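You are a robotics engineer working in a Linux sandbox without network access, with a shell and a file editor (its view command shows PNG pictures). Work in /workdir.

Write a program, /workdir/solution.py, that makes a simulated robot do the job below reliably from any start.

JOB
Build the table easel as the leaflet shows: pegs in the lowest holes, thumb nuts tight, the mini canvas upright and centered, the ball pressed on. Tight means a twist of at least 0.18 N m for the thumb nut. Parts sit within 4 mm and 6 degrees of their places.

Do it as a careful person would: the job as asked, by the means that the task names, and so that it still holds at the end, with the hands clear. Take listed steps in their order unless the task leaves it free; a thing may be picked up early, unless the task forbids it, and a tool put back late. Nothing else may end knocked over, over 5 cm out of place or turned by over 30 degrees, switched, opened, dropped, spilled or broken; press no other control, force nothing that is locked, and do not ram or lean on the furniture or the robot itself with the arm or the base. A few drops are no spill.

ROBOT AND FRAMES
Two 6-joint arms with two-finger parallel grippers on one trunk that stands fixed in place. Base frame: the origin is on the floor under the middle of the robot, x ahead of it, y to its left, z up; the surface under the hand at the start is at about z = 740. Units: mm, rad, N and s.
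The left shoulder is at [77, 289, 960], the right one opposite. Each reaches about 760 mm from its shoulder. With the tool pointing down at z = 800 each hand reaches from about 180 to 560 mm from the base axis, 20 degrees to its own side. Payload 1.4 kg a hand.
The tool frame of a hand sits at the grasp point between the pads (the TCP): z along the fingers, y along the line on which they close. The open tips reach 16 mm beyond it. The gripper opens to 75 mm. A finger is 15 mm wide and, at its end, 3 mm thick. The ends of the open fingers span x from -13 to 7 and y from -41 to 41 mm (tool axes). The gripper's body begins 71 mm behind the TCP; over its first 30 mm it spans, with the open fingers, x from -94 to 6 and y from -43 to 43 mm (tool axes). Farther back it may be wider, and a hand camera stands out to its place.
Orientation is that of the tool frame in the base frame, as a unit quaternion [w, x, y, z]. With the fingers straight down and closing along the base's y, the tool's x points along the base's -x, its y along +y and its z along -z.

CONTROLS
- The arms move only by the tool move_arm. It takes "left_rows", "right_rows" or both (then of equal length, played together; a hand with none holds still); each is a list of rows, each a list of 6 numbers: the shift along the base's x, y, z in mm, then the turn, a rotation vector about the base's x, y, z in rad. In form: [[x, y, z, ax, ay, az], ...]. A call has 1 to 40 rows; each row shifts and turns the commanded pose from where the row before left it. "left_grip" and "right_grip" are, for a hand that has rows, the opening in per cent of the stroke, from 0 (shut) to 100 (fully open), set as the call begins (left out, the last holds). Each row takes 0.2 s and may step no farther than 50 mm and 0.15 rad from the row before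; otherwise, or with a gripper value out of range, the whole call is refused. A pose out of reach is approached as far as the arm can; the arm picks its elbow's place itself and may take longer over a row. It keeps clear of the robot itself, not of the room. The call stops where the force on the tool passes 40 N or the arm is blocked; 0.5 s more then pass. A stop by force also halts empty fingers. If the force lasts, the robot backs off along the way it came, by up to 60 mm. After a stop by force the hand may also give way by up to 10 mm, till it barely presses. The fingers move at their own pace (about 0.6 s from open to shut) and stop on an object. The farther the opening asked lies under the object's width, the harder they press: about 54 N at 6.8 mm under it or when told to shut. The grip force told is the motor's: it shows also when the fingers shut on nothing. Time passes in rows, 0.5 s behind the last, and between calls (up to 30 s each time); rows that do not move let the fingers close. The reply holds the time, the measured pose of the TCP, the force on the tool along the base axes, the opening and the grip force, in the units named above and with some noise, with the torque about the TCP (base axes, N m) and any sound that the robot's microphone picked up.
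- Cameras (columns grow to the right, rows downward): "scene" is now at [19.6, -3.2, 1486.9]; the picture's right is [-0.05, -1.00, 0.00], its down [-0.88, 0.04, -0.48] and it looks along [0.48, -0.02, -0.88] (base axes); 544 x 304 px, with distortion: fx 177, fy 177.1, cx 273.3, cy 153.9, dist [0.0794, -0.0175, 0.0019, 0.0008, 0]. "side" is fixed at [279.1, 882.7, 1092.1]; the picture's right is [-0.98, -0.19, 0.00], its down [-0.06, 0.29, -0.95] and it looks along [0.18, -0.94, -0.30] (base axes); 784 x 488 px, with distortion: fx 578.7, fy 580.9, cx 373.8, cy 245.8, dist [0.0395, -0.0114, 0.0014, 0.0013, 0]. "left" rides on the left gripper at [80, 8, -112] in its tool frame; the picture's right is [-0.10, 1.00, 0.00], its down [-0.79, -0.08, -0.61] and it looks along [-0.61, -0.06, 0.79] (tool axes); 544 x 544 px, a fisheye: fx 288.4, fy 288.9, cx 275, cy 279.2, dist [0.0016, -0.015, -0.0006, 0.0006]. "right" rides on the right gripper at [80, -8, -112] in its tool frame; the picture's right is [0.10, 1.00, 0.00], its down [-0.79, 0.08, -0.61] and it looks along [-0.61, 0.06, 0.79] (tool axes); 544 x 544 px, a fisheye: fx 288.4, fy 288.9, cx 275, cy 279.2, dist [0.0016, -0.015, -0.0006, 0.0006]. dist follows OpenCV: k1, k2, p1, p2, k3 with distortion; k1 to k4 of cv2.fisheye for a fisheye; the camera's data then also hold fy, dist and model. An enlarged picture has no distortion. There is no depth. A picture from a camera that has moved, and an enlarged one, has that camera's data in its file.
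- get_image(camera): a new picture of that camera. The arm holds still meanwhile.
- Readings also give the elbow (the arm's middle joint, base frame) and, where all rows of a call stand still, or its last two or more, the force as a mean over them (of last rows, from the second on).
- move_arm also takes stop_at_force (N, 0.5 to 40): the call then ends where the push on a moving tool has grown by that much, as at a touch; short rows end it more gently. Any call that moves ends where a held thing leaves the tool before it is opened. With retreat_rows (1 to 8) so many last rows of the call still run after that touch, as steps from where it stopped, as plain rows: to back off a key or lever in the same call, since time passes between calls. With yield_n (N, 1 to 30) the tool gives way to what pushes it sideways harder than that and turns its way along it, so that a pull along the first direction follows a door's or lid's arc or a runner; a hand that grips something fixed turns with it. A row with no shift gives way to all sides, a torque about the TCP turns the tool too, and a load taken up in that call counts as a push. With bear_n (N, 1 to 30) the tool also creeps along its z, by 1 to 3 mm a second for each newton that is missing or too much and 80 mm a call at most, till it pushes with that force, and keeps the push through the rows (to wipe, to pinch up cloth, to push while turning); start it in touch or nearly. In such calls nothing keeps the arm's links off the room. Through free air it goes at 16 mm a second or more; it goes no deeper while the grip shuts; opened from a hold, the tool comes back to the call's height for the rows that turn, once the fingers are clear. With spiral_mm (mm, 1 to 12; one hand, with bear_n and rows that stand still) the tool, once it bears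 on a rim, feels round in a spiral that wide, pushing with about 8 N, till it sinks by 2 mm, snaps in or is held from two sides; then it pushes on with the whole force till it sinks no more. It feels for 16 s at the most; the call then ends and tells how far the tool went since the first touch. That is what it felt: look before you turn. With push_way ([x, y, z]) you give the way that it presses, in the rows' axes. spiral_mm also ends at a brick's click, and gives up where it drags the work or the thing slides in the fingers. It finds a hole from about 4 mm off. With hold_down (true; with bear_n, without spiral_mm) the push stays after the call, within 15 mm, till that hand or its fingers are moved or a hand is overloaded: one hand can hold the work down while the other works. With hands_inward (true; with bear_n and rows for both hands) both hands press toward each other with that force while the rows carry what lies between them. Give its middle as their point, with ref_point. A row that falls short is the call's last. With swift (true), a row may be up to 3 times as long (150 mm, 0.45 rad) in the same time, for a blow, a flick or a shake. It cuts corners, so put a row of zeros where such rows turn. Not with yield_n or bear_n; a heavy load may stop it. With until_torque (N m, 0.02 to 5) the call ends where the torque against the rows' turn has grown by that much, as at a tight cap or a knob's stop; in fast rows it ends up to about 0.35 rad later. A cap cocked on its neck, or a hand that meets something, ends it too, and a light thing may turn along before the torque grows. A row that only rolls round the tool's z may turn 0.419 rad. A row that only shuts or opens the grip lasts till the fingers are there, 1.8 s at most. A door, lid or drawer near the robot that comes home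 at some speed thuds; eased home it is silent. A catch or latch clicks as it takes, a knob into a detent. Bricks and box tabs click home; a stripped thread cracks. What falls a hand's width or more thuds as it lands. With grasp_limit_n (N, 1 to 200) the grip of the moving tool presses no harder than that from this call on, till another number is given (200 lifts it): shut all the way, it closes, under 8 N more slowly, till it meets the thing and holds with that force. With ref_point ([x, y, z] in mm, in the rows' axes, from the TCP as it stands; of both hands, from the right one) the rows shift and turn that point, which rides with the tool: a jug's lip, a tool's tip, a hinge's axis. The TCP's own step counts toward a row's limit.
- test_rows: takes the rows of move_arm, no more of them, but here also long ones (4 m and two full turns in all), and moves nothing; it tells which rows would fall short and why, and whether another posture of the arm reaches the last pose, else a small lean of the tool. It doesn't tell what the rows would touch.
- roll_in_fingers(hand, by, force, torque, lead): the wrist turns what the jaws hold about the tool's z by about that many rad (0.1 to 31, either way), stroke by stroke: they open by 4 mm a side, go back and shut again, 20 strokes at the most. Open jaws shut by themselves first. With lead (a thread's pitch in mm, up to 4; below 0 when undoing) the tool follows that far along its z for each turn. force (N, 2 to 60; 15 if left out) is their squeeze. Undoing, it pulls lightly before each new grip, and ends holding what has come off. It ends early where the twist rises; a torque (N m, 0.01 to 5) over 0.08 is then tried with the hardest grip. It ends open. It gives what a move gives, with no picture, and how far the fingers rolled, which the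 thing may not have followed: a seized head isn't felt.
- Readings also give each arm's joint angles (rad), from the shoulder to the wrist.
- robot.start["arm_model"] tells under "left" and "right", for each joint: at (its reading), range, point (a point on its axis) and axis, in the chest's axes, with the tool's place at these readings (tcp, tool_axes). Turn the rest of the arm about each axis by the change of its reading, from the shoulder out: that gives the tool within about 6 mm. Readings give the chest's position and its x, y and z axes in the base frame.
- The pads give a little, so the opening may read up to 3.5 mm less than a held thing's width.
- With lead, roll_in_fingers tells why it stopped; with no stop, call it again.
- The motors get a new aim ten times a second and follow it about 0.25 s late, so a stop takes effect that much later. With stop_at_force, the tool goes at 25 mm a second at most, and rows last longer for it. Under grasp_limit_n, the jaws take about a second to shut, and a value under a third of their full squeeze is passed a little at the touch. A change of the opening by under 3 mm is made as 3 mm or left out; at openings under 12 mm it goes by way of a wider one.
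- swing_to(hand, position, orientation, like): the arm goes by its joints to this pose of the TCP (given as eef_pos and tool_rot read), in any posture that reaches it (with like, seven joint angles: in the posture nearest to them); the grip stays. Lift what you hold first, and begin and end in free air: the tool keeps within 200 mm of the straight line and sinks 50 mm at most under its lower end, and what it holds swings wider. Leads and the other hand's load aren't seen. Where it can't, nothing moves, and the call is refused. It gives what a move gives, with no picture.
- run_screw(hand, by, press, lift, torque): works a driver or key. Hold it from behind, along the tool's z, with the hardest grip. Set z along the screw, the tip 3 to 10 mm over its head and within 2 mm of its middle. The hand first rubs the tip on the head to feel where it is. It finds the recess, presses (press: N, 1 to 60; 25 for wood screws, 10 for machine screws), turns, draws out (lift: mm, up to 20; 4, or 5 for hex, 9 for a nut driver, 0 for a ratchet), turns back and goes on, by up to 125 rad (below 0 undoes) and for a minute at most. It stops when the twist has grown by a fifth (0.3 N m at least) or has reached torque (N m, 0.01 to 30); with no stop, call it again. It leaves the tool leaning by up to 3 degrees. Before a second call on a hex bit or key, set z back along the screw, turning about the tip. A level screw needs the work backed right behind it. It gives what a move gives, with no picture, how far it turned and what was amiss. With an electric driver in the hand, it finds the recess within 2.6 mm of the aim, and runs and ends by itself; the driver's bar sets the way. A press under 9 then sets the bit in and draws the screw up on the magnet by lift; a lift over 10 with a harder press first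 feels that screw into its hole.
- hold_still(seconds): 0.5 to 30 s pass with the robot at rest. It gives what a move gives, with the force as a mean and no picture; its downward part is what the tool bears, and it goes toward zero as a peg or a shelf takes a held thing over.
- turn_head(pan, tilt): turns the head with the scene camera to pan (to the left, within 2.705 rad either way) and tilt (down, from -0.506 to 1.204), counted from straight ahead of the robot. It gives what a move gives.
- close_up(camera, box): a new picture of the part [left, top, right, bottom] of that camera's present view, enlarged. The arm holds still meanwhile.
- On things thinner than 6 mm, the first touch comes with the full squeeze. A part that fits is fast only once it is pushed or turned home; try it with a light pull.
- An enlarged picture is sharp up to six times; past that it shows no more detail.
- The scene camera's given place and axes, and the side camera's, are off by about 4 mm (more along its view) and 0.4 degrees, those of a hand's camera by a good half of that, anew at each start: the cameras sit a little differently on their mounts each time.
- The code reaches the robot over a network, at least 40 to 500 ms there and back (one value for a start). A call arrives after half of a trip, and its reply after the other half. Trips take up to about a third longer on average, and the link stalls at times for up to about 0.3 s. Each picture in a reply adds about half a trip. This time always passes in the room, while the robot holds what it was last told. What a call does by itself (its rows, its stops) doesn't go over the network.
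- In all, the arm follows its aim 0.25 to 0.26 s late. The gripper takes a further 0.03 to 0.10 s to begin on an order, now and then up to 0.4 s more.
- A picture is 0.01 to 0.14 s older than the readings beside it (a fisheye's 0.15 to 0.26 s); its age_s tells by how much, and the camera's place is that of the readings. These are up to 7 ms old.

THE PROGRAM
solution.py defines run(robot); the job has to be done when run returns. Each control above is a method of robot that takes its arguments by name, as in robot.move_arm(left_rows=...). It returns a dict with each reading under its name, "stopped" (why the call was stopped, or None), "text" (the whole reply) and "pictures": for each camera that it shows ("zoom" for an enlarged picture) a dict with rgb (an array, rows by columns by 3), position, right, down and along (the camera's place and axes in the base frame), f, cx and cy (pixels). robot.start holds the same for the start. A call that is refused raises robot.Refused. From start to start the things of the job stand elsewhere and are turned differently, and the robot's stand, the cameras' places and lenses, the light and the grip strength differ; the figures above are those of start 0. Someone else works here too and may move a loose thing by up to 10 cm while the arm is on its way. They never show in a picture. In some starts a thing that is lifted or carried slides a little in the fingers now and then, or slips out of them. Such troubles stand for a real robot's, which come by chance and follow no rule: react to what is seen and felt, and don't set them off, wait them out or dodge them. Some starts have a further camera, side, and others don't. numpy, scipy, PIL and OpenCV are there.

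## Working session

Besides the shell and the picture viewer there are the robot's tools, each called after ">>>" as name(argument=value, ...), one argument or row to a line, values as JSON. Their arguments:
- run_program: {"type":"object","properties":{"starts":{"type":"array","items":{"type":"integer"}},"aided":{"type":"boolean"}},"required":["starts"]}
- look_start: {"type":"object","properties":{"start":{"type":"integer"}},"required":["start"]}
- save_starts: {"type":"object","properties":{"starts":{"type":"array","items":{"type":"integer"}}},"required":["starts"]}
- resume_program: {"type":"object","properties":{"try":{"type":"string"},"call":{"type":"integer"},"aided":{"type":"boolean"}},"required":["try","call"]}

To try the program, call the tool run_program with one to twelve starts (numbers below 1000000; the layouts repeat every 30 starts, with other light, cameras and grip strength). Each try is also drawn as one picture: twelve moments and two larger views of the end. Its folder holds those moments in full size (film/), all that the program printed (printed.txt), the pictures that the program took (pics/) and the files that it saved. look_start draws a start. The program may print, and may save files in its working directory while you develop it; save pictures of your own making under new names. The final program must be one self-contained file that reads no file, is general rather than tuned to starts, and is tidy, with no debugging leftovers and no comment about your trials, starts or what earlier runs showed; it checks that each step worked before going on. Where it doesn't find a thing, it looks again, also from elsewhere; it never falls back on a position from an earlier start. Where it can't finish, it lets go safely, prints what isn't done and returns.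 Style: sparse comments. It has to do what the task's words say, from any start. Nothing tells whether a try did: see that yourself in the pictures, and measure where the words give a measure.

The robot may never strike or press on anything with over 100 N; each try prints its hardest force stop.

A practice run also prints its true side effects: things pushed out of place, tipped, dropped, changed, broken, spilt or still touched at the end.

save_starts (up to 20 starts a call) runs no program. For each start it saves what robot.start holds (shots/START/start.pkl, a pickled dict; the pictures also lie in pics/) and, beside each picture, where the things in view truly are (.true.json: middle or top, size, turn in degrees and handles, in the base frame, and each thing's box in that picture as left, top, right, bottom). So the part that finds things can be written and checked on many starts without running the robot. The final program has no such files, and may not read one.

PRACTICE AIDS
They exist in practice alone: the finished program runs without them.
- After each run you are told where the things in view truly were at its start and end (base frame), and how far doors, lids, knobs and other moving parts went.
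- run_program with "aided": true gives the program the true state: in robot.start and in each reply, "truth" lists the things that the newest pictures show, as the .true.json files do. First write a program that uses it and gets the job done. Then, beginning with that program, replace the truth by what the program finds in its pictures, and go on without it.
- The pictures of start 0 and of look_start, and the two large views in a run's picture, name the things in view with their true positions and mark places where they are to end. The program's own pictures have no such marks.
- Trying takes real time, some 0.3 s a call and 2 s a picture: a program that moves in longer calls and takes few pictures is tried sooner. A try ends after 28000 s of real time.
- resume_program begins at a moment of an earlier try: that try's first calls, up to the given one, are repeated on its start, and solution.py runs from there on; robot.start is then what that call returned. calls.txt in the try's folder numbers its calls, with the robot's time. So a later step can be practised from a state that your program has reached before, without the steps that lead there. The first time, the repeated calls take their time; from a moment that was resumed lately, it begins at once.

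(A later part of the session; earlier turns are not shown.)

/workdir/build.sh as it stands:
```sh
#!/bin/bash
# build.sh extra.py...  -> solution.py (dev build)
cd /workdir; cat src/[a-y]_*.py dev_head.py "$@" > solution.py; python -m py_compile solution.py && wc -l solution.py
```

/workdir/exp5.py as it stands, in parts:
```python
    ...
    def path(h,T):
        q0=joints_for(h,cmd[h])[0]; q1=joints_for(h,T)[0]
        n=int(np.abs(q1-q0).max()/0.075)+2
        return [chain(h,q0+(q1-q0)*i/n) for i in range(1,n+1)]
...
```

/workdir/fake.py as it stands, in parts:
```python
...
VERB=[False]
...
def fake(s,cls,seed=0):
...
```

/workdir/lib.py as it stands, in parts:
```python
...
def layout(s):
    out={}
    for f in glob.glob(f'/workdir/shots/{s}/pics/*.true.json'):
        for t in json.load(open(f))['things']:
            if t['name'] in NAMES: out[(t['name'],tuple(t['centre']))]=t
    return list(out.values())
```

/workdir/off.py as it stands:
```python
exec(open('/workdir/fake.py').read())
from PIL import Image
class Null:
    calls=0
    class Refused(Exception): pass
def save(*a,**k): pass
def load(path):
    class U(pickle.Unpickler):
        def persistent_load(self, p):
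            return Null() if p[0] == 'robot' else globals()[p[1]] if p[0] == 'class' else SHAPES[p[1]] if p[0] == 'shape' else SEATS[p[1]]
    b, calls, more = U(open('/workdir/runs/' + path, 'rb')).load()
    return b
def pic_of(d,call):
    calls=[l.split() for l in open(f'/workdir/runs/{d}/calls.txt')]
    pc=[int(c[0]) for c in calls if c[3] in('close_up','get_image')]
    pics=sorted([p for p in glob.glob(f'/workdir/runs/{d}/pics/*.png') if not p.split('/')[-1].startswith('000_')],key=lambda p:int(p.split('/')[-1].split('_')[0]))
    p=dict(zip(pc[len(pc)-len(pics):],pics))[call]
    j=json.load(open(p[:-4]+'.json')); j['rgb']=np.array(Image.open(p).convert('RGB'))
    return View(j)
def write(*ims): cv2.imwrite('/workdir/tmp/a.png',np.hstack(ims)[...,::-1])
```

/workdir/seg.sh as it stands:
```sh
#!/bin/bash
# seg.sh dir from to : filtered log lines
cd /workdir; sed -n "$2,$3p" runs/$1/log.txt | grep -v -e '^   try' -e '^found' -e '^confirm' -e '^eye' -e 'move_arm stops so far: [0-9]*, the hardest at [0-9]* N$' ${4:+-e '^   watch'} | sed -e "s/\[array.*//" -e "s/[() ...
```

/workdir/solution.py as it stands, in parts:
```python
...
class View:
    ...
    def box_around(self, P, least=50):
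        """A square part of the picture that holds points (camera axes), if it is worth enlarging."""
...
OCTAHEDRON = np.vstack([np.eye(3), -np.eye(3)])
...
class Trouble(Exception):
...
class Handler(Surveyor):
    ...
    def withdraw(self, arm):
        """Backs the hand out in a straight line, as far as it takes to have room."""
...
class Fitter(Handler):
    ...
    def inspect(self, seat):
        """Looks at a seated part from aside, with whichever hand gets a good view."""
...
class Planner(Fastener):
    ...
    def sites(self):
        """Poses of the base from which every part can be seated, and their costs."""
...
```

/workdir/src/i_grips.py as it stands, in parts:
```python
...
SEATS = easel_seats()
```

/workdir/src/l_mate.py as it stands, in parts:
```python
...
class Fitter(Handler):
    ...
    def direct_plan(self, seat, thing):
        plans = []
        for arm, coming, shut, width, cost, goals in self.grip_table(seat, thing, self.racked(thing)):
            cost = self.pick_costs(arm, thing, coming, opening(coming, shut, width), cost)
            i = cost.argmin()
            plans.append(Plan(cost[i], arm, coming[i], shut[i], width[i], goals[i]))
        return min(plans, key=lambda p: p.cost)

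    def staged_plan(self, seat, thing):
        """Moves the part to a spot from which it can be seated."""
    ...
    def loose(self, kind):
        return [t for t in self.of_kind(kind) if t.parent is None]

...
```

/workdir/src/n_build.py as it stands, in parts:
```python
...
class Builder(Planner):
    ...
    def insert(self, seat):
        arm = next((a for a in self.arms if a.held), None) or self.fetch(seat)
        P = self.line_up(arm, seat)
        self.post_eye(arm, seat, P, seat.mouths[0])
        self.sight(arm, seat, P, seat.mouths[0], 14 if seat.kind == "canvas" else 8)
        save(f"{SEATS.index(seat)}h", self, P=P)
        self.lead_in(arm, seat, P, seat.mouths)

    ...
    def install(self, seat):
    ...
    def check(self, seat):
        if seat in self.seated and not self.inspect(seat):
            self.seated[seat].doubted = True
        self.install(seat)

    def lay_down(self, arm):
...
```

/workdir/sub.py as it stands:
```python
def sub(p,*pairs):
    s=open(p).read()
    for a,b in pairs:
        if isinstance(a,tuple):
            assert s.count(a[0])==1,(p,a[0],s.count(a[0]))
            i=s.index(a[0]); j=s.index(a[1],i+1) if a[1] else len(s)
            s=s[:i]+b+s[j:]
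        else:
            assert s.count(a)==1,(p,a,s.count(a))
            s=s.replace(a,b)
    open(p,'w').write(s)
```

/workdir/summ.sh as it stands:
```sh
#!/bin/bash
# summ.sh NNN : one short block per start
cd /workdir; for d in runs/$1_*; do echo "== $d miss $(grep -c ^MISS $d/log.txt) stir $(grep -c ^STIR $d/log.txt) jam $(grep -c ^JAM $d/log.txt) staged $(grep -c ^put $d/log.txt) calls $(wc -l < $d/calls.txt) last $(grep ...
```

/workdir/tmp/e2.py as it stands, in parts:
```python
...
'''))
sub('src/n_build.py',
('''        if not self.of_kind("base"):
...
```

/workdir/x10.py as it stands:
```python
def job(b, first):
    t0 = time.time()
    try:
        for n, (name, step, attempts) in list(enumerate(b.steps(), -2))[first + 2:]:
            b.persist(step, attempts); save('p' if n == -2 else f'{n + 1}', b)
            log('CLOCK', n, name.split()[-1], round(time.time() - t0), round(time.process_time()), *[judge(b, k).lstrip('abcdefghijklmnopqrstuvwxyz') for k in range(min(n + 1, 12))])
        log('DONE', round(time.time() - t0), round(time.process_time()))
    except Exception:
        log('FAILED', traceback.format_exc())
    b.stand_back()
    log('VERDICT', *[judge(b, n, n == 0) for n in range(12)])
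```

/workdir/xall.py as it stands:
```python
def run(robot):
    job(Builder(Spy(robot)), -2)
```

```bash
cd /workdir && cat > tmp/e3.py <<'E'
import sys; sys.path.insert(0,'/workdir')
from sub import sub
sub('src/n_build.py',
('''        if seat in self.seated and not self.inspect(seat):
            self.seated[seat].doubted = True
        self.install(seat)
''','''        if seat in self.seated and not self.inspect(seat):
            raise Trouble(f"the {seat.kind} can't be made out in its place")
        self.install(seat)
'''))
E
python tmp/e3.py && ./build.sh x10.py xall.py && python -m pyflakes solution.py 2>/dev/null | head; cat > tmp/t4.py <<'E'
exec(open('/workdir/off.py').read())
VERB[0]=True
b=fake(2,Builder,1); b.ends=[-450,740]; t=time.time()
T,c=b.sites(); print(len(T),c.min(),time.time()-t)
a=b.arms[0]
for r in (30,60,90,120,160): print(r,a.full_view.box_around(np.array([0,-40,200])+r*OCTAHEDRON))
b.withdraw(a)
E
python tmp/t4.py
```

```text
2666 solution.pyTraceback (most recent call last):
  File "/workdir/tmp/t4.py", line 4, in <module>
    T,c=b.sites(); print(len(T),c.min(),time.time()-t)
        ~~~~~~~^^
  File "/workdir/src/m_site.py", line 60, in sites
    cost = strain(part_gaps("base", T, fixed + [self.lane()], False), 40, 10)
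                                                ~~~~~~~~~^^
  File "/workdir/src/k_handle.py", line 199, in lane
    T = self.of_kind("holder")[0].world()
        ~~~~~~~~~~~~~~~~~~~~~~^^^
IndexError: list index out of range
```

```bash
cd /workdir && sed -i 's/fake(2,Builder,1)/fake(3,Builder,1)/' tmp/t4.py; python - <<'E'
exec(open('/workdir/off.py').read())
print([ (s,len(layout(s))) for s in range(20)])
b=load('033_start2/state_p.pkl'); b.failed_grips=[]
for t in b.things: pass
t=time.time(); T,c=b.sites(); print(len(T),c.min(),time.time()-t)
a=b.arms[0]
for r in (30,60,90,120,160): print(r,a.full_view.box_around(np.array([0,-40,200])+r*OCTAHEDRON))
E
```

```text
[(0, 15), (1, 14), (2, 14), (3, 14), (4, 14), (5, 14), (6, 14), (7, 15), (8, 15), (9, 14), (10, 15), (11, 14), (12, 14), (13, 14), (14, 15), (15, 15), (16, 14), (17, 14), (18, 15), (19, 15)]
40 32.000373693131046 9.118227005004883
30 [225, 173, 325, 273]
60 [191, 143, 358, 309]
90 [154, 110, 395, 351]
120 [120, 82, 429, 391]
160 None
```

>>> run_program(
  starts=[0,1,2,3,4,6,8,9,10,11,12,13],
  aided=true,
)

```text
start 0: the program ran to its end; ended at 1792 s after 789 calls; force stops 0; side effects: none; picture: runs/036_start0/film.png
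truly, at the start (base frame, mm): easel base middle [558.0, 5.0, 764.0], turned 171.0 degrees; easel upright middle [430.0, 271.0, 748.0], turned 2.0 degrees; ledge peg middle [523.0, -274.0, 747.0], turned -21.0 degrees; easel upright middle [465.0, 286.0, 748.0], turned 0.0 degrees; ledge peg middle [379.0, -59.0, 747.0], turned 47.0 degrees; canvas ledge middle [422.0, -468.0, 750.0], turned 13.0 degrees; cross rail middle [606.0, -391.0, 748.0], turned -120.0 degrees; easel mast middle [350.0, 283.0, 746.0], turned 9.0 degrees; mini canvas middle [553.0, 322.0, 821.0], turned -78.0 degrees; canvas clamp middle [585.0, -148.0, 753.0], turned -62.0 degrees; thumb nut middle [455.0, -226.0, 747.0], turned 110.0 degrees; thumb nut middle [311.0, -239.0, 747.0], turned -123.0 degrees; mast ball middle [330.0, 52.0, 751.0], turned 50.0 degrees; peg holder middle [360.0, -350.0, 755.0], turned -90.0 degrees; canvas holder middle [553.0, 322.0, 755.0], turned -78.0 degrees
truly, at the end (base frame, mm): easel base middle [366.0, -49.0, 764.0], turned 89.0 degrees; easel upright middle [378.0, 16.0, 848.0], turned 87.0 degrees; ledge peg middle [391.0, 16.0, 803.0], turned 96.0 degrees; easel upright middle [376.0, -114.0, 848.0], turned 88.0 degrees; ledge peg middle [391.0, -115.0, 803.0], turned 84.0 degrees; canvas ledge middle [396.0, -49.0, 821.0], turned 89.0 degrees; cross rail middle [364.0, -49.0, 916.0], turned -91.0 degrees; easel mast middle [368.0, -49.0, 887.0], turned 89.0 degrees; mini canvas middle [391.0, -50.0, 898.0], turned 89.0 degrees; canvas clamp middle [364.0, -49.0, 976.0], turned 89.0 degrees; thumb nut middle [363.0, 16.0, 931.0], turned -173.0 degrees; thumb nut middle [361.0, -114.0, 931.0], turned 40.0 degrees; mast ball middle [344.0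, -48.0, 1014.0], turned 131.0 degrees; peg holder middle [360.0, -350.0, 755.0], turned -90.0 degrees; canvas holder middle [550.0, 322.0, 755.0], turned -78.0 degrees; wine charm box middle [380.0, -790.0, 753.0], turned -82.0 degrees

start 1: the program ran to its end; ended at 1869 s after 869 calls; force stops 0; side effects: none; picture: runs/036_start1/film.png
truly, at the start (base frame, mm): easel base middle [551.0, 133.0, 764.0], turned 5.0 degrees; easel upright middle [566.0, 399.0, 748.0], turned -11.0 degrees; ledge peg middle [392.0, -389.0, 747.0], turned -2.0 degrees; easel upright middle [451.0, 337.0, 748.0], turned 12.0 degrees; ledge peg middle [378.0, 53.0, 747.0], turned -51.0 degrees; canvas ledge middle [574.0, -83.0, 750.0], turned 20.0 degrees; cross rail middle [549.0, -243.0, 748.0], turned 17.0 degrees; easel mast middle [378.0, 291.0, 746.0], turned 0.0 degrees; mini canvas middle [738.0, 366.0, 821.0], turned -99.0 degrees; canvas clamp middle [723.0, 56.0, 753.0], turned -112.0 degrees; thumb nut middle [494.0, -326.0, 747.0], turned -168.0 degrees; thumb nut middle [420.0, -159.0, 747.0], turned 130.0 degrees; mast ball middle [729.0, -206.0, 751.0], turned -16.0 degrees; peg holder middle [410.0, -300.0, 755.0], turned -90.0 degrees
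truly, at the end (base frame, mm): easel base middle [419.0, -97.0, 764.0], turned 87.0 degrees; easel upright middle [426.0, -162.0, 848.0], turned 86.0 degrees; ledge peg middle [445.0, -33.0, 803.0], turned 91.0 degrees; easel upright middle [433.0, -33.0, 848.0], turned 85.0 degrees; ledge peg middle [439.0, -163.0, 803.0], turned 77.0 degrees; canvas ledge middle [449.0, -99.0, 821.0], turned 87.0 degrees; cross rail middle [416.0, -97.0, 915.0], turned 87.0 degrees; easel mast middle [421.0, -97.0, 887.0], turned 87.0 degrees; mini canvas middle [443.0, -99.0, 898.0], turned 87.0 degrees; canvas clamp middle [416.0, -96.0, 976.0], turned 87.0 degrees; thumb nut middle [410.0, -161.0, 930.0], turned 155.0 degrees; thumb nut middle [417.0, -32.0, 930.0], turned -85.0 degrees; mast ball middle [763.0, -235.0, 751.0], turned -173.0 degrees; peg holder middle [410.0, -300.0, 755.0], turned -90.0 degrees; wine charm box middle [430.0, -740.0, 753.0], turned -82.0 degrees

start 2: the program ran to its end; ended at 1764 s after 828 calls; force stops 0; side effects: none; picture: runs/036_start2/film.png
truly, at the start (base frame, mm): easel base middle [517.0, 110.0, 764.0], turned -87.0 degrees; easel upright middle [418.0, 458.0, 748.0], turned -3.0 degrees; ledge peg middle [388.0, -104.0, 747.0], turned 152.0 degrees; easel upright middle [565.0, 392.0, 748.0], turned -6.0 degrees; ledge peg middle [440.0, -213.0, 747.0], turned 76.0 degrees; canvas ledge middle [533.0, -52.0, 750.0], turned 3.0 degrees; cross rail middle [580.0, -152.0, 748.0], turned -13.0 degrees; easel mast middle [347.0, 341.0, 746.0], turned -3.0 degrees; mini canvas middle [721.0, 381.0, 821.0], turned -85.0 degrees; canvas clamp middle [296.0, -123.0, 753.0], turned -178.0 degrees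; thumb nut middle [362.0, -43.0, 747.0], turned -45.0 degrees; thumb nut middle [468.0, -362.0, 747.0], turned -4.0 degrees; mast ball middle [523.0, -291.0, 751.0], turned -48.0 degrees; peg holder middle [360.0, -250.0, 755.0], turned -90.0 degrees
truly, at the end (base frame, mm): easel base middle [384.0, 90.0, 764.0], turned -177.0 degrees; easel upright middle [448.0, 104.0, 848.0], turned 1.0 degrees; ledge peg middle [318.0, 109.0, 803.0], turned -177.0 degrees; easel upright middle [318.0, 97.0, 848.0], turned 1.0 degrees; ledge peg middle [448.0, 117.0, 803.0], turned 175.0 degrees; canvas ledge middle [382.0, 120.0, 821.0], turned -177.0 degrees; cross rail middle [384.0, 88.0, 916.0], turned 3.0 degrees; easel mast middle [383.0, 92.0, 887.0], turned 3.0 degrees; mini canvas middle [384.0, 115.0, 898.0], turned -177.0 degrees; canvas clamp middle [384.0, 88.0, 976.0], turned -177.0 degrees; thumb nut middle [449.0, 89.0, 931.0], turned -69.0 degrees; thumb nut middle [319.0, 82.0, 931.0], turned -91.0 degrees; mast ball middle [384.0, 68.0, 1014.0], turned -29.0 degrees; peg holder middle [360.0, -250.0, 755.0], turned -90.0 degrees; wine charm box middle [380.0, -690.0, 753.0], turned -82.0 degrees

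start 3: the program did not end by itself; ended at 939 s after 433 calls; force stops 0; side effects: none; picture: runs/036_start3/film.png
truly, at the start (base frame, mm): easel base middle [486.0, 133.0, 764.0], turned -156.0 degrees; easel upright middle [363.0, 415.0, 748.0], turned 0.0 degrees; ledge peg middle [492.0, -24.0, 747.0], turned -146.0 degrees; easel upright middle [436.0, 426.0, 748.0], turned 24.0 degrees; ledge peg middle [395.0, -169.0, 747.0], turned 33.0 degrees; canvas ledge middle [410.0, -91.0, 750.0], turned 179.0 degrees; cross rail middle [527.0, -323.0, 748.0], turned 169.0 degrees; easel mast middle [302.0, 467.0, 746.0], turned 3.0 degrees; mini canvas middle [600.0, 466.0, 821.0], turned -121.0 degrees; canvas clamp middle [589.0, -83.0, 753.0], turned 146.0 degrees; thumb nut middle [445.0, -241.0, 747.0], turned -155.0 degrees; thumb nut middle [311.0, -10.0, 747.0], turned 108.0 degrees; mast ball middle [389.0, -232.0, 751.0], turned 161.0 degrees; peg holder middle [310.0, -200.0, 755.0], turned -90.0 degrees
truly, at the end (base frame, mm): easel base middle [338.0, 47.0, 764.0], turned -180.0 degrees; easel upright middle [403.0, 58.0, 848.0], turned -1.0 degrees; ledge peg middle [273.0, 69.0, 803.0], turned 173.0 degrees; easel upright middle [274.0, 57.0, 848.0], turned 0.0 degrees; ledge peg middle [403.0, 70.0, 803.0], turned 175.0 degrees; canvas ledge middle [339.0, 77.0, 821.0], turned -180.0 degrees; cross rail middle [339.0, 44.0, 916.0], turned -179.0 degrees; easel mast middle [302.0, 467.0, 746.0], turned 3.0 degrees; mini canvas middle [600.0, 466.0, 821.0], turned -121.0 degrees; canvas clamp middle [589.0, -83.0, 753.0], turned 146.0 degrees; thumb nut middle [404.0, 43.0, 930.0], turned 165.0 degrees;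 thumb nut middle [443.0, 285.0, 747.0], turned -44.0 degrees; mast ball middle [389.0, -232.0, 751.0], turned 161.0 degrees; peg holder middle [310.0, -200.0, 755.0], turned -90.0 degrees; leaflet middle [780.0, 49.0, 873.0], turned -91.0 degrees; canvas holder middle [601.0, 466.0, 755.0], turned -121.0 degrees

start 4: the program ran to its end; ended at 1794 s after 854 calls; force stops 0; side effects: none; picture: runs/036_start4/film.png
truly, at the start (base frame, mm): easel base middle [564.0, 191.0, 764.0], turned -1.0 degrees; easel upright middle [504.0, 469.0, 748.0], turned -1.0 degrees; ledge peg middle [318.0, 257.0, 747.0], turned 81.0 degrees; easel upright middle [441.0, 514.0, 748.0], turned 10.0 degrees; ledge peg middle [305.0, -113.0, 747.0], turned -107.0 degrees; canvas ledge middle [332.0, 25.0, 750.0], turned -91.0 degrees; cross rail middle [476.0, 38.0, 748.0], turned -20.0 degrees; easel mast middle [368.0, 565.0, 746.0], turned 1.0 degrees; mini canvas middle [652.0, 497.0, 821.0], turned -114.0 degrees; canvas clamp middle [604.0, -155.0, 753.0], turned 76.0 degrees; thumb nut middle [432.0, -110.0, 747.0], turned 76.0 degrees; thumb nut middle [584.0, -246.0, 747.0], turned 10.0 degrees; mast ball middle [540.0, -67.0, 751.0], turned -75.0 degrees; wine charm box middle [380.0, -590.0, 753.0], turned -82.0 degrees; peg holder middle [360.0, -150.0, 755.0], turned -90.0 degrees; varnish jar middle [380.0, -690.0, 760.0], turned -90.0 degrees
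truly, at the end (base frame, mm): easel base middle [410.0, 26.0, 764.0], turned 164.0 degrees; easel upright middle [476.0, 19.0, 848.0], turned -17.0 degrees; ledge peg middle [480.0, 30.0, 803.0], turned 159.0 degrees; easel upright middle [351.0, 55.0, 848.0], turned -18.0 degrees; ledge peg middle [354.0, 66.0, 803.0], turned 158.0 degrees; canvas ledge middle [419.0, 55.0, 821.0], turned 164.0 degrees; cross rail middle [409.0, 24.0, 916.0], turned -16.0 degrees; easel mast middle [411.0, 29.0, 887.0], turned -16.0 degrees; mini canvas middle [418.0, 50.0, 898.0], turned 164.0 degrees; canvas clamp middle [410.0, 26.0, 976.0], turned 164.0 degrees; thumb nut middle [346.0, 40.0, 931.0], turned 34.0 degrees; thumb nut middle [472.0, 4.0, 931.0], turned -21.0 degrees; mast ball middle [405.0, 6.0, 1015.0], turned -40.0 degrees; wine charm box middle [380.0, -590.0, 753.0], turned -82.0 degrees; varnish jar middle [380.0, -690.0, 760.0], turned -90.0 degrees; brush box middle [490.0, -630.0, 751.0], turned -92.0 degrees

start 6: the program ran to its end; ended at 1996 s after 868 calls; force stops 0; side effects: none; picture: runs/036_start6/film.png
truly, at the start (base frame, mm): easel base middle [547.0, 183.0, 764.0], turned 2.0 degrees; easel upright middle [468.0, 400.0, 748.0], turned 5.0 degrees; ledge peg middle [367.0, 24.0, 747.0], turned 24.0 degrees; easel upright middle [515.0, 436.0, 748.0], turned 0.0 degrees; ledge peg middle [493.0, -357.0, 747.0], turned -157.0 degrees; canvas ledge middle [523.0, 4.0, 750.0], turned -1.0 degrees; cross rail middle [538.0, -120.0, 748.0], turned -6.0 degrees; easel mast middle [397.0, 387.0, 746.0], turned -3.0 degrees; mini canvas middle [614.0, 456.0, 821.0], turned -71.0 degrees; canvas clamp middle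 [665.0, -205.0, 753.0], turned -130.0 degrees; thumb nut middle [589.0, -60.0, 747.0], turned 115.0 degrees; thumb nut middle [684.0, -13.0, 747.0], turned -173.0 degrees; mast ball middle [358.0, -62.0, 751.0], turned 40.0 degrees; wine charm box middle [430.0, -640.0, 753.0], turned -82.0 degrees; peg holder middle [410.0, -200.0, 755.0], turned -90.0 degrees; varnish jar middle [430.0, -740.0, 760.0], turned -90.0 degrees
truly, at the end (base frame, mm): easel base middle [457.0, 173.0, 764.0], turned 29.0 degrees; easel upright middle [519.0, 195.0, 848.0], turned 28.0 degrees; ledge peg middle [412.0, 122.0, 803.0], turned 27.0 degrees; easel upright middle [406.0, 132.0, 848.0], turned 28.0 degrees; ledge peg middle [525.0, 184.0, 803.0], turned 35.0 degrees; canvas ledge middle [472.0, 147.0, 821.0], turned 29.0 degrees; cross rail middle [456.0, 175.0, 916.0], turned 29.0 degrees; easel mast middle [459.0, 171.0, 887.0], turned 29.0 degrees; mini canvas middle [470.0, 151.0, 898.0], turned 29.0 degrees; canvas clamp middle [457.0, 175.0, 976.0], turned 29.0 degrees; thumb nut middle [399.0, 145.0, 931.0], turned 164.0 degrees; thumb nut middle [512.0, 208.0, 931.0], turned 141.0 degrees; mast ball middle [447.0, 193.0, 1014.0], turned 61.0 degrees; wine charm box middle [430.0, -640.0, 753.0], turned -82.0 degrees; varnish jar middle [430.0, -740.0, 760.0], turned -90.0 degrees; peg holder middle [410.0, -200.0, 755.0], turned -90.0 degrees

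start 8: the program ran to its end; ended at 3468 s after 1176 calls; force stops 0; side effects: kit easel ball on the floor; picture: runs/036_start8/film.png
truly, at the start (base frame, mm): easel base middle [336.0, 140.0, 764.0], turned -171.0 degrees; easel upright middle [283.0, 445.0, 748.0], turned -1.0 degrees; ledge peg middle [188.0, 57.0, 747.0], turned 15.0 degrees; easel upright middle [360.0, 410.0, 748.0], turned -24.0 degrees; ledge peg middle [397.0, -271.0, 747.0], turned -88.0 degrees; canvas ledge middle [347.0, -32.0, 750.0], turned 173.0 degrees; cross rail middle [285.0, -159.0, 748.0], turned -6.0 degrees; easel mast middle [236.0, 415.0, 746.0], turned -4.0 degrees; mini canvas middle [582.0, 366.0, 821.0], turned -84.0 degrees; canvas clamp middle [517.0, -300.0, 753.0], turned 179.0 degrees; thumb nut middle [581.0, -156.0, 747.0], turned 120.0 degrees; thumb nut middle [315.0, -395.0, 747.0], turned 10.0 degrees; mast ball middle [516.0, 10.0, 751.0], turned 67.0 degrees; peg holder middle [260.0, -250.0, 755.0], turned -90.0 degrees; canvas holder middle [583.0, 366.0, 755.0], turned -84.0 degrees; leaflet middle [735.0, -76.0, 873.0], turned -94.0 degrees
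truly, at the end (base frame, mm): easel base middle [329.0, 21.0, 764.0], turned 162.0 degrees; easel upright middle [394.0, 11.0, 848.0], turned -18.0 degrees; ledge peg middle [397.0, 23.0, 803.0], turned 167.0 degrees; easel upright middle [270.0, 52.0, 848.0], turned -19.0 degrees; ledge peg middle [274.0, 63.0, 803.0], turned 158.0 degrees; canvas ledge middle [338.0, 49.0, 821.0], turned 162.0 degrees; cross rail middle [328.0, 18.0, 916.0], turned -18.0 degrees; easel mast middle [330.0, 23.0, 887.0], turned -18.0 degrees; mini canvas middle [336.0, 45.0, 898.0], turned 162.0 degrees; canvas clamp middle [328.0, 19.0, 976.0], turned 162.0 degrees; thumb nut middle [265.0, 37.0, 930.0], turned 177.0 degrees; thumb nut middle [389.0, -4.0, 930.0], turned 96.0 degrees; mast ball middle [383.0, -81.0, 12.0], turned -143.0 degrees; wine charm box middle [280.0, -690.0, 753.0], turned -82.0 degrees; peg holder middle [260.0, -250.0, 755.0], turned -90.0 degrees; canvas holder middle [537.0, 361.0, 755.0], turned -84.0 degrees

start 9: the program ran to its end; ended at 2454 s after 1079 calls; force stops 0; side effects: none; picture: runs/036_start9/film.png
truly, at the start (base frame, mm): easel base middle [402.0, 237.0, 764.0], turned -124.0 degrees; easel upright middle [498.0, 482.0, 748.0], turned -1.0 degrees; ledge peg middle [312.0, -65.0, 747.0], turned 113.0 degrees; easel upright middle [407.0, 483.0, 748.0], turned 9.0 degrees; ledge peg middle [618.0, -171.0, 747.0], turned -94.0 degrees; canvas ledge middle [430.0, 24.0, 750.0], turned -167.0 degrees; cross rail middle [435.0, -72.0, 748.0], turned 178.0 degrees; easel mast middle [329.0, 561.0, 746.0], turned 1.0 degrees; mini canvas middle [678.0, 510.0, 821.0], turned -118.0 degrees; canvas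 clamp middle [363.0, -250.0, 753.0], turned -109.0 degrees; thumb nut middle [629.0, 191.0, 747.0], turned -11.0 degrees; thumb nut middle [650.0, -69.0, 747.0], turned -12.0 degrees; mast ball middle [645.0, 244.0, 751.0], turned 34.0 degrees; wine charm box middle [380.0, -590.0, 753.0], turned -82.0 degrees; peg holder middle [360.0, -150.0, 755.0], turned -90.0 degrees; varnish jar middle [380.0, -690.0, 760.0], turned -90.0 degrees
truly, at the end (base frame, mm): easel base middle [388.0, 56.0, 764.0], turned -180.0 degrees; easel upright middle [323.0, 66.0, 848.0], turned -1.0 degrees; ledge peg middle [452.0, 79.0, 803.0], turned 28.0 degrees; easel upright middle [453.0, 67.0, 848.0], turned 0.0 degrees; ledge peg middle [323.0, 80.0, 803.0], turned 174.0 degrees; canvas ledge middle [388.0, 86.0, 821.0], turned -180.0 degrees; cross rail middle [388.0, 53.0, 915.0], turned -180.0 degrees; easel mast middle [388.0, 58.0, 887.0], turned 0.0 degrees; mini canvas middle [388.0, 81.0, 898.0], turned 180.0 degrees; canvas clamp middle [388.0, 53.0, 976.0], turned 180.0 degrees; thumb nut middle [323.0, 51.0, 930.0], turned -127.0 degrees; thumb nut middle [453.0, 51.0, 930.0], turned 108.0 degrees; mast ball middle [388.0, 32.0, 1014.0], turned -10.0 degrees; wine charm box middle [380.0, -590.0, 753.0], turned -82.0 degrees; varnish jar middle [380.0, -690.0, 760.0], turned -90.0 degrees; brush box middle [490.0, -630.0, 751.0], turned -92.0 degrees

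start 10: the program ran to its end; ended at 1683 s after 749 calls; force stops 0; side effects: none; picture: runs/036_start10/film.png
truly, at the start (base frame, mm): easel base middle [433.0, 93.0, 764.0], turned 96.0 degrees; easel upright middle [342.0, 311.0, 748.0], turned -6.0 degrees; ledge peg middle [339.0, -432.0, 747.0], turned 65.0 degrees; easel upright middle [430.0, 380.0, 748.0], turned -10.0 degrees; ledge peg middle [605.0, -144.0, 747.0], turned 116.0 degrees; canvas ledge middle [434.0, -95.0, 750.0], turned -175.0 degrees; cross rail middle [415.0, -197.0, 748.0], turned 20.0 degrees; easel mast middle [270.0, 386.0, 746.0], turned 4.0 degrees; mini canvas middle [537.0, 400.0, 821.0], turned -73.0 degrees; canvas clamp middle [590.0, -251.0, 753.0], turned -103.0 degrees; thumb nut middle [257.0, 40.0, 747.0], turned 44.0 degrees; thumb nut middle [437.0, -277.0, 747.0], turned 96.0 degrees; mast ball middle [276.0, -135.0, 751.0], turned -45.0 degrees; peg holder middle [310.0, -300.0, 755.0], turned -90.0 degrees; wine charm box middle [330.0, -740.0, 753.0], turned -82.0 degrees; canvas holder middle [538.0, 400.0, 755.0], turned -73.0 degrees
truly, at the end (base frame, mm): easel base middle [337.0, 42.0, 764.0], turned -178.0 degrees; easel upright middle [401.0, 56.0, 848.0], turned 2.0 degrees; ledge peg middle [401.0, 68.0, 803.0], turned 179.0 degrees; easel upright middle [272.0, 50.0, 848.0], turned 1.0 degrees; ledge peg middle [271.0, 63.0, 803.0], turned 174.0 degrees; canvas ledge middle [336.0, 72.0, 821.0], turned -178.0 degrees; cross rail middle [338.0, 40.0, 916.0], turned 2.0 degrees; easel mast middle [337.0, 44.0, 887.0], turned 2.0 degrees; mini canvas middle [339.0, 67.0, 898.0], turned -178.0 degrees; canvas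 clamp middle [338.0, 40.0, 976.0], turned -178.0 degrees; thumb nut middle [272.0, 35.0, 930.0], turned 101.0 degrees; thumb nut middle [402.0, 40.0, 930.0], turned 178.0 degrees; mast ball middle [338.0, 19.0, 1014.0], turned -122.0 degrees; peg holder middle [310.0, -300.0, 755.0], turned -90.0 degrees; canvas holder middle [532.0, 399.0, 755.0], turned -72.0 degrees; wine charm box middle [330.0, -740.0, 753.0], turned -82.0 degrees

start 11: the program ran to its end; ended at 2109 s after 942 calls; force stops 0; side effects: none; picture: runs/036_start11/film.png
truly, at the start (base frame, mm): easel base middle [438.0, 226.0, 764.0], turned 170.0 degrees; easel upright middle [313.0, 470.0, 748.0], turned 5.0 degrees; ledge peg middle [394.0, -135.0, 747.0], turned -50.0 degrees; easel upright middle [434.0, 480.0, 748.0], turned 1.0 degrees; ledge peg middle [294.0, -24.0, 747.0], turned 115.0 degrees; canvas ledge middle [500.0, -259.0, 750.0], turned 97.0 degrees; cross rail middle [411.0, -17.0, 748.0], turned -122.0 degrees; easel mast middle [231.0, 456.0, 746.0], turned -5.0 degrees; mini canvas middle [508.0, 489.0, 821.0], turned -91.0 degrees; canvas clamp middle [370.0, -265.0, 753.0], turned -46.0 degrees; thumb nut middle [510.0, 75.0, 747.0], turned -35.0 degrees; thumb nut middle [528.0, 1.0, 747.0], turned -12.0 degrees; mast ball middle [260.0, -276.0, 751.0], turned -13.0 degrees; peg holder middle [260.0, -200.0, 755.0], turned -90.0 degrees
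truly, at the end (base frame, mm): easel base middle [332.0, 28.0, 764.0], turned 167.0 degrees; easel upright middle [397.0, 23.0, 848.0], turned -14.0 degrees; ledge peg middle [274.0, 65.0, 803.0], turned 164.0 degrees; easel upright middle [271.0, 54.0, 848.0], turned -15.0 degrees; ledge peg middle [400.0, 35.0, 803.0], turned 162.0 degrees; canvas ledge middle [339.0, 57.0, 821.0], turned 167.0 degrees; cross rail middle [331.0, 26.0, 916.0], turned -13.0 degrees; easel mast middle [332.0, 31.0, 887.0], turned -13.0 degrees; mini canvas middle [338.0, 52.0, 898.0], turned 166.0 degrees; canvas clamp middle [331.0, 27.0, 976.0], turned 167.0 degrees; thumb nut middle [394.0, 9.0, 930.0], turned 1.0 degrees; thumb nut middle [267.0, 39.0, 930.0], turned 17.0 degrees; mast ball middle [326.0, 6.0, 1014.0], turned -50.0 degrees; wine charm box middle [280.0, -640.0, 753.0], turned -82.0 degrees; brush box middle [390.0, -680.0, 751.0], turned -92.0 degrees; canvas holder middle [509.0, 489.0, 755.0], turned -91.0 degrees

start 12: the program ran to its end; ended at 2983 s after 1461 calls; force stops 0; side effects: none; picture: runs/036_start12/film.png
truly, at the start (base frame, mm): easel base middle [377.0, 220.0, 764.0], turned 46.0 degrees; easel upright middle [402.0, 545.0, 748.0], turned 0.0 degrees; ledge peg middle [547.0, -42.0, 747.0], turned -144.0 degrees; easel upright middle [335.0, 497.0, 748.0], turned -10.0 degrees; ledge peg middle [556.0, 23.0, 747.0], turned 123.0 degrees; canvas ledge middle [332.0, 21.0, 750.0], turned -8.0 degrees; cross rail middle [363.0, -66.0, 748.0], turned 3.0 degrees; easel mast middle [244.0, 558.0, 746.0], turned 5.0 degrees; mini canvas middle [591.0, 535.0, 821.0], turned -82.0 degrees; canvas clamp middle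 [427.0, -247.0, 753.0], turned -10.0 degrees; thumb nut middle [404.0, -172.0, 747.0], turned 134.0 degrees; thumb nut middle [276.0, -236.0, 747.0], turned 165.0 degrees; mast ball middle [564.0, 209.0, 751.0], turned 98.0 degrees; wine charm box middle [280.0, -590.0, 753.0], turned -82.0 degrees; peg holder middle [260.0, -150.0, 755.0], turned -90.0 degrees; brush box middle [390.0, -630.0, 751.0], turned -92.0 degrees
truly, at the end (base frame, mm): easel base middle [360.0, 38.0, 764.0], turned 166.0 degrees; easel upright middle [426.0, 33.0, 848.0], turned -14.0 degrees; ledge peg middle [429.0, 45.0, 803.0], turned 161.0 degrees; easel upright middle [299.0, 64.0, 848.0], turned -14.0 degrees; ledge peg middle [303.0, 76.0, 803.0], turned 159.0 degrees; canvas ledge middle [368.0, 67.0, 821.0], turned 166.0 degrees; cross rail middle [359.0, 35.0, 915.0], turned 166.0 degrees; easel mast middle [361.0, 40.0, 887.0], turned -14.0 degrees; mini canvas middle [365.0, 62.0, 898.0], turned 166.0 degrees; canvas clamp middle [360.0, 35.0, 976.0], turned 166.0 degrees; thumb nut middle [295.0, 48.0, 930.0], turned -140.0 degrees; mast ball middle [356.0, 14.0, 1014.0], turned 20.0 degrees; wine charm box middle [280.0, -590.0, 753.0], turned -82.0 degrees; varnish jar middle [280.0, -690.0, 760.0], turned -90.0 degrees; brush box middle [390.0, -630.0, 751.0], turned -92.0 degrees; paint set middle [485.0, -635.0, 758.0], turned -87.0 degrees

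start 13: the program ran to its end; ended at 1823 s after 867 calls; force stops 0; side effects: none; picture: runs/036_start13/film.png
truly, at the start (base frame, mm): easel base middle [476.0, 112.0, 764.0], turned -170.0 degrees; easel upright middle [533.0, 412.0, 748.0], turned 17.0 degrees; ledge peg middle [685.0, -170.0, 747.0], turned -130.0 degrees; easel upright middle [467.0, 340.0, 748.0], turned -4.0 degrees; ledge peg middle [508.0, -366.0, 747.0], turned 38.0 degrees; canvas ledge middle [401.0, -102.0, 750.0], turned 170.0 degrees; cross rail middle [415.0, -211.0, 748.0], turned -4.0 degrees; easel mast middle [320.0, 405.0, 746.0], turned -1.0 degrees; mini canvas middle [709.0, 358.0, 821.0], turned -102.0 degrees; canvas clamp middle [464.0, -453.0, 753.0], turned 108.0 degrees; thumb nut middle [707.0, -331.0, 747.0], turned -30.0 degrees; thumb nut middle [587.0, -151.0, 747.0], turned -22.0 degrees; mast ball middle [460.0, -290.0, 751.0], turned -18.0 degrees; peg holder middle [360.0, -300.0, 755.0], turned -90.0 degrees
truly, at the end (base frame, mm): easel base middle [410.0, -53.0, 764.0], turned 165.0 degrees; easel upright middle [475.0, -60.0, 848.0], turned -17.0 degrees; ledge peg middle [353.0, -15.0, 803.0], turned 159.0 degrees; easel upright middle [350.0, -26.0, 848.0], turned -17.0 degrees; ledge peg middle [479.0, -47.0, 803.0], turned 159.0 degrees; canvas ledge middle [418.0, -25.0, 821.0], turned 165.0 degrees; cross rail middle [410.0, -56.0, 916.0], turned -15.0 degrees; easel mast middle [411.0, -51.0, 887.0], turned -15.0 degrees; mini canvas middle [417.0, -29.0, 898.0], turned 165.0 degrees; canvas clamp middle [411.0, -55.0, 976.0], turned 165.0 degrees; thumb nut middle [346.0, -40.0, 931.0], turned -68.0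 degrees; thumb nut middle [471.0, -74.0, 931.0], turned -73.0 degrees; mast ball middle [406.0, -75.0, 1014.0], turned -57.0 degrees; peg holder middle [360.0, -300.0, 755.0], turned -90.0 degrees; wine charm box middle [380.0, -740.0, 753.0], turned -82.0 degrees
```

```bash
cd /workdir; sed -i 's/cut -d. . -f2-5)/cut -d" " -f2-5)/' summ.sh; ./summ.sh 036 7 | sed -e 's/VERDICT//' -e 's/upright//g; s/peg\[/[/g; s/nut\[/[/g' | cut -c1-170; cat runs/036_start3/printed.txt | tail -5; tail -5 runs/036_start3/log.txt | cut -c1-200
```

```text
== runs/036_start0 miss 0 stir 1 jam 5 staged 4 calls 789 last 15 ball 1351 138
554:RESEAT canvas left 1.5973556123550163 False
589:RESEAT canvas right 1.5973556123550163 True
737:DONE 1351 138
 [0,0,0] [0,1,0] [-1,-4,-1] [0,-2,0] ledge[1,0,-1] rail[0,2,1] [0,1,1] [0,1,1] mast[0,3,0] canvas[-1,3,-1] clamp[0,4,-1] ball[1,4,-2]
== runs/036_start1 miss 6 stir 8 jam 3 staged 4 calls 869 last 10 clamp 1230 116
100:TROUBLE the ledge isn't where it was 
334:   # 332 move_arm stopped in row 7 (right hand): the held thing left the tool; the commanded pose is now t
335:TROUBLE the right arm was stopped: stopped in row 7 (right hand): the held thing left the tool; the comman
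672:   # 716 move_arm stopped in row 1 (right hand): the held thing left the tool; the commanded pose is now t
673:TROUBLE the right arm was stopped: stopped in row 1 (right hand): the held thing left the tool; the comman
774:TROUBLE the ball doesn't go in 
776:   # 829 move_arm heard: thud, thud stopped in row 19 (right hand): the held thing left the tool; the comm
 [0,1,0] [0,1,0] [0,-2,0] [0,-1,0] ledge[0,0,-1] rail[0,3,0] [1,3,0] [0,2,0] mast[0,3,0] canvas[-1,3,-1] clamp[1,5,-1] ball[-120,-317,-325]
== runs/036_start10 miss 2 stir 3 jam 8 staged 3 calls 749 last 15 ball 1329 129
516:RESEAT mast right 1.6166301949066044 False
521:TROUBLE the mast isn't to be seen in its place 
727:DONE 1329 129
 [1,0,0] [0,1,0] [0,-2,0] [0,-2,0] ledge[0,0,-1] rail[-1,2,1] [0,1,0] [0,2,0] mast[0,3,0] canvas[-3,3,-1] clamp[-1,4,-1] ball[0,5,-2]
== runs/036_start11 miss 6 stir 7 jam 14 staged 6 calls 942 last 15 ball 1609 174
383:TROUBLE the rail doesn't go in 
628:RESEAT mast right 1.7353981633974482 False
664:RESEAT mast right 1.7353981633974482 True
706:RESEAT mast right 1.7353981633974482 True
883:DONE 1609 174
 [1,2,0] [0,0,0] [0,0,0] [0,-1,0] ledge[0,0,-1] rail[1,2,1] [0,2,0] [1,1,0] mast[1,2,0] canvas[0,3,-1] clamp[1,3,-1] ball[1,5,-2]
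== runs/036_start12 miss 2 stir 3 jam 45 staged 5 calls 1461 last 15 ball 2427 375
103:TROUBLE the ledge isn't where it was 
572:TROUBLE the mast sticks on its way 
628:RESEAT mast right 1.7353981633974482 False
664:RESEAT mast right 1.7353981633974482 True
709:RESEAT mast right 1.7353981633974482 True
746:TROUBLE the mast doesn't sit in its place 
761:RESEAT mast right 1.754442833470036 False
 [0,0,0] [0,1,0] [0,-2,0] [-1,-1,0] ledge[-1,0,-1] rail[0,3,0] [0,2,0] [0,3,0] mast[0,2,0] canvas[1,3,-1] clamp[-1,5,-1] ball[-2,6,-1]
== runs/036_start13 miss 7 stir 8 jam 4 staged 5 calls 867 last 15 ball 1462 140
338:RESEAT rail right 0.1308996938995747 False
619:TROUBLE the canvas doesn't go in 
692:TROUBLE the ball is held badly 
714:TROUBLE the ball is held badly 
725:TROUBLE the ball isn't where it was 
832:DONE 1462 140
 [0,1,0] [0,1,0] [0,-2,0] [0,0,0] ledge[0,1,-1] rail[-1,2,1] [1,1,1] [0,1,1] mast[0,2,0] canvas[-1,3,-1] clamp[-1,4,-1] ball[-2,5,-2]
== runs/036_start2 miss 5 stir 9 jam 4 staged 2 calls 828 last 15 ball 1404 144
603:RESEAT mast right 1.7359091320545743 False
608:TROUBLE the mast isn't to be seen in its place 
631:RESEAT mast right 1.7353981633974482 False
636:TROUBLE the mast isn't to be seen in its place 
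833:DONE 1404 144
 [0,1,0] [1,1,0] [0,-2,0] [0,-1,0] ledge[0,0,-1] rail[0,2,1] [0,1,1] [0,1,1] mast[1,3,0] canvas[-1,3,-1] clamp[0,4,-1] ball[1,4,-2]
== runs/036_start3 miss 1 stir 2 jam 0 staged 3 calls 433 last 6 nut 762 67
115:TROUBLE the  isn't where it was 
== runs/036_start4 miss 4 stir 4 jam 4 staged 5 calls 854 last 15 ball 1394 144
101:   # 54 move_arm stopped in row 6 (right hand): the held thing left the tool; the commanded pose is now th
102:TROUBLE the right arm was stopped: stopped in row 6 (right hand): the held thing left the tool; the comman
306:RESEAT peg left 1.5700079647843737 False
600:TROUBLE the mast is held badly 
656:RESEAT mast left 1.7353981633974482 False
661:TROUBLE the mast isn't to be seen in its place 
824:DONE 1394 144
 [0,0,0] [0,0,0] [-1,-1,0] [0,-1,0] ledge[-1,0,-1] rail[0,2,1] [-1,1,1] [0,1,1] mast[0,2,0] canvas[-1,2,-1] clamp[0,2,-1] ball[-1,3,-1]
== runs/036_start6 miss 6 stir 7 jam 1 staged 7 calls 868 last 15 ball 1459 140
495:TROUBLE the nut doesn't go in 
796:DONE 1459 140
 [1,0,0] [0,1,0] [1,-1,0] [0,-2,0] ledge[1,0,-1] rail[0,2,1] [1,1,1] [0,1,1] mast[1,2,0] canvas[1,2,-1] clamp[1,4,-1] ball[1,5,-2]
== runs/036_start8 miss 0 stir 1 jam 5 staged 4 calls 1176 last 10 clamp 1295 132
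103:TROUBLE the peg isn't where it was 
527:RESEAT mast left 1.7353981633974482 False
532:TROUBLE the mast isn't to be seen in its place 
554:RESEAT mast left 1.7353981633974482 False
559:TROUBLE the mast isn't to be seen in its place 
686:   # 718 move_arm heard: thud, thud, thud
693:TROUBLE the ball isn't to be seen in its place 
 [0,1,0] [1,0,0] [1,-1,0] [0,-1,0] ledge[0,1,-1] rail[0,3,1] [0,2,0] [1,2,0] mast[0,2,0] canvas[1,3,-1] clamp[0,4,-1] ball[-83,236,-978]
== runs/036_start9 miss 17 stir 18 jam 4 staged 6 calls 1079 last 15 ball 1766 160
184:TROUBLE the peg isn't where it was 
390:TROUBLE the rail doesn't go in 
501:TROUBLE the rail doesn't go in 
738:TROUBLE the mast lies the other way round 
872:TROUBLE the canvas doesn't go in 
1024:DONE 1766 160
 [0,1,0] [0,2,0] [1,-1,0] [0,-2,-1] ledge[0,0,-1] rail[0,3,0] [0,2,0] [0,2,0] mast[0,3,0] canvas[0,3,-1] clamp[0,5,-1] ball[0,6,-1]
   watch nut [('nut', 0.86), ('base', 0.49), ('upright', 0.65), ('upright', 0.0), ('peg', 0.0), ('peg', 0.0), ('ledge', 0.87), ('rail', 0.84)] [array([-0.57,  0.13, -0.73,  0.  , -0.01,  0.  ])]
     shown 53
 seated [ 0.09 -0.73  0.5  -0.1  -0.36  0.03]
SAVED 7 call 433
CLOCK 6 nut 762 67 [0,1,0] [-1,2,0] [0,-1,0] [0,0,0] [-1,0,-1] [-1,3,1] [-1,1,0]
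```

```bash
cd /workdir && tail -3 runs/036_start3/calls.txt; ls -la runs/036_start3/printed.txt; cat > tmp/t4.py <<'E'
exec(open('/workdir/off.py').read())
import resource
VERB[0]=True
b=load('036_start3/state_7.pkl'); seat=SEATS[7]
t=time.time()
for th in b.loose('nut'):
    p=b.direct_plan(seat,th); print(p.cost,time.time()-t,resource.getrusage(0).ru_maxrss/1e6)
    p=b.staged_plan(seat,th); print(p.cost,time.time()-t,resource.getrusage(0).ru_maxrss/1e6)
E
timeout 300 python tmp/t4.py; free -g; nproc; grep -h ^CLOCK runs/036_start0/log.txt | cut -d' ' -f2,3,8,9 | tr '\n' ';'; echo;  grep -h ^CLOCK runs/036_start10/log.txt | cut -d' ' -f2,3,8,9 | tr '\n' ';'
```

```text
431 936.0 s move_arm
432 936.0 s close_up
433 938.6 s move_arm
-rw-r--r-- 1 agent agent 0 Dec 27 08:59 runs/036_start3/printed.txt
2.7903874440137972 4.833223581314087 1.494648
1.9495831943732647 9.647912740707397 1.495576
               total        used        free      shared  buff/cache   available
Mem:               3           0           2           0           1           3
Swap:              0           0           0
2
-2 parts;-1 down;0 upright;1 upright;2 peg [0,-2,-1];3 peg [0,-2,-1] [0,0,0];4 ledge [0,-3,-1] [0,-1,0];5 rail [0,-1,0] [0,-1,0];6 nut [-1,-3,-1] [0,-1,0];7 nut [-1,-3,-1] [-1,-1,0];8 mast [-1,-3,-1] [0,-1,0];9 canvas [-1,-3,-1] [0,-2,0];10 clamp [-1,-3,-1] [0,-2,0];11 ball [-1,-3,-1] [0,-2,0];12 back [-1,-4,-1] [0,-2,0];13 canvas [-1,-4,-1] [0,-2,0];14 clamp [-1,-4,-1] [0,-2,0];15 ball [-1,-4,-1] [0,-2,0];
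-2 parts;-1 down;0 upright;1 upright;2 peg [0,0,0];3 peg [0,0,0] [0,-1,0];4 ledge [0,-1,0] [-1,-1,0];5 rail [0,0,0] [-1,-1,0];6 nut [0,-1,0] [0,-2,0];7 nut [0,-2,0] [0,-2,0];8 mast [0,-1,0] [0,-2,0];9 canvas [0,-2,0] [0,-2,0];10 clamp [0,-2,0] [0,-2,0];11 ball [0,-2,0] [0,-2,0];12 back [0,-2,0] [0,-2,0];13 canvas [0,-2,0] [0,-2,0];14 clamp [0,-2,0] [0,-2,0];15 ball [0,-2,0] [0,-2,0];
```

```bash
cd /workdir && a=$(grep -n '^CLOCK 1 ' runs/036_start0/log.txt | cut -d: -f1); z=$(grep -n '^CLOCK 2 ' runs/036_start0/log.txt | cut -d: -f1); ./seg.sh 036_start0 $a $z 1 | tail -12; for d in runs/036_*; do awk -v d=$d '/^ seated|^ inspected/{s=$0} /^CLOCK [23] /{gsub(/[][]/," ",s); split(s,a," "); printf "%s est %s true %s; ", substr(d,15), a[3], $NF}' $d/log.txt; grep VERDICT $d/log.txt | cut -d' ' -f4,5 | tr '\n' ' '; echo; done
```

```text
w14 sight [ 1.51 -41.9 1.16 0.06 -0.5 0.35] at 24.8 [-3.15 -1.74 0.44]
SAVED 2h call 191
w15 sight [ -1.61 -29.64 -0.5 0.38 0.14 -0.51] at 24.8 [ 3.9 1.7 -0.9]
w16 sight [ 0.27 -28.05 -0.8 0.09 0.34 -0.29] at 24.8 [ 6.7 3.7 -0.8]
w17 sight [ 0.62 -23.92 -1.32 -0.48 0.4 0. ] at 24.8 [-3. -2.3 0.2]
STIR
w18 sight [ -0.37 -20.32 0.8 -0.44 0.38 0.14] at 24.8 [0.44 0.71 0.45]
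w19 sight [-0.38 0.09 0.56 -0.05 1.15 0.21] at 8 [4. 2. 0.]
 rivals [ 2.38 0. 6. 9. 12. ] [1.16 1.15 0.5 0.37 0.25]
w20 seated [-0.44 -2.48 0.25 2.36 -0.01 0.32]
SAVED 3 call 219
CLOCK 2 peg 353 37 [000] [020] [0-2-1]
0 est -2.48 true [0,-2,-1]; 0 est -1.26 true [0,0,0]; peg[-1,-4,-1] peg[0,-2,0] 
1 est -1.44 true [0,-1,0]; 1 est -1.19 true [1,-1,0]; peg[0,-2,0] peg[0,-1,0] 
10 est -1.3 true [0,0,0]; 10 est -1.25 true [0,-1,0]; peg[0,-2,0] peg[0,-2,0] 
11 est -1.2 true [0,0,0]; 11 est -1.14 true [1,0,0]; peg[0,0,0] peg[0,-1,0] 
12 est -0.4 true [1,-1,0]; 12 est -1.07 true [0,0,0]; peg[0,-2,0] peg[-1,-1,0] 
13 est -0.69 true [1,-1,0]; 13 est -1.53 true [1,-1,0]; peg[0,-2,0] peg[0,0,0] 
2 est -0.74 true [0,1,0]; 2 est -0.99 true [0,-1,0]; peg[0,-2,0] peg[0,-1,0] 
3 est -1.34 true [1,0,0]; 3 est -1.33 true [1,0,0]; 
4 est -1.35 true [1,-1,0]; 4 est -0.07 true [0,0,0]; peg[-1,-1,0] peg[0,-1,0] 
6 est -1.58 true [1,-1,0]; 6 est -1.5 true [0,0,0]; peg[1,-1,0] peg[0,-2,0] 
8 est -0.36 true [-1,0,0]; 8 est -1.15 true [0,0,0]; peg[1,-1,0] peg[0,-1,0] 
9 est -0.98 true [1,0,0]; 9 est -1.68 true [0,0,0]; peg[1,-1,0] peg[0,-2,-1] 
```

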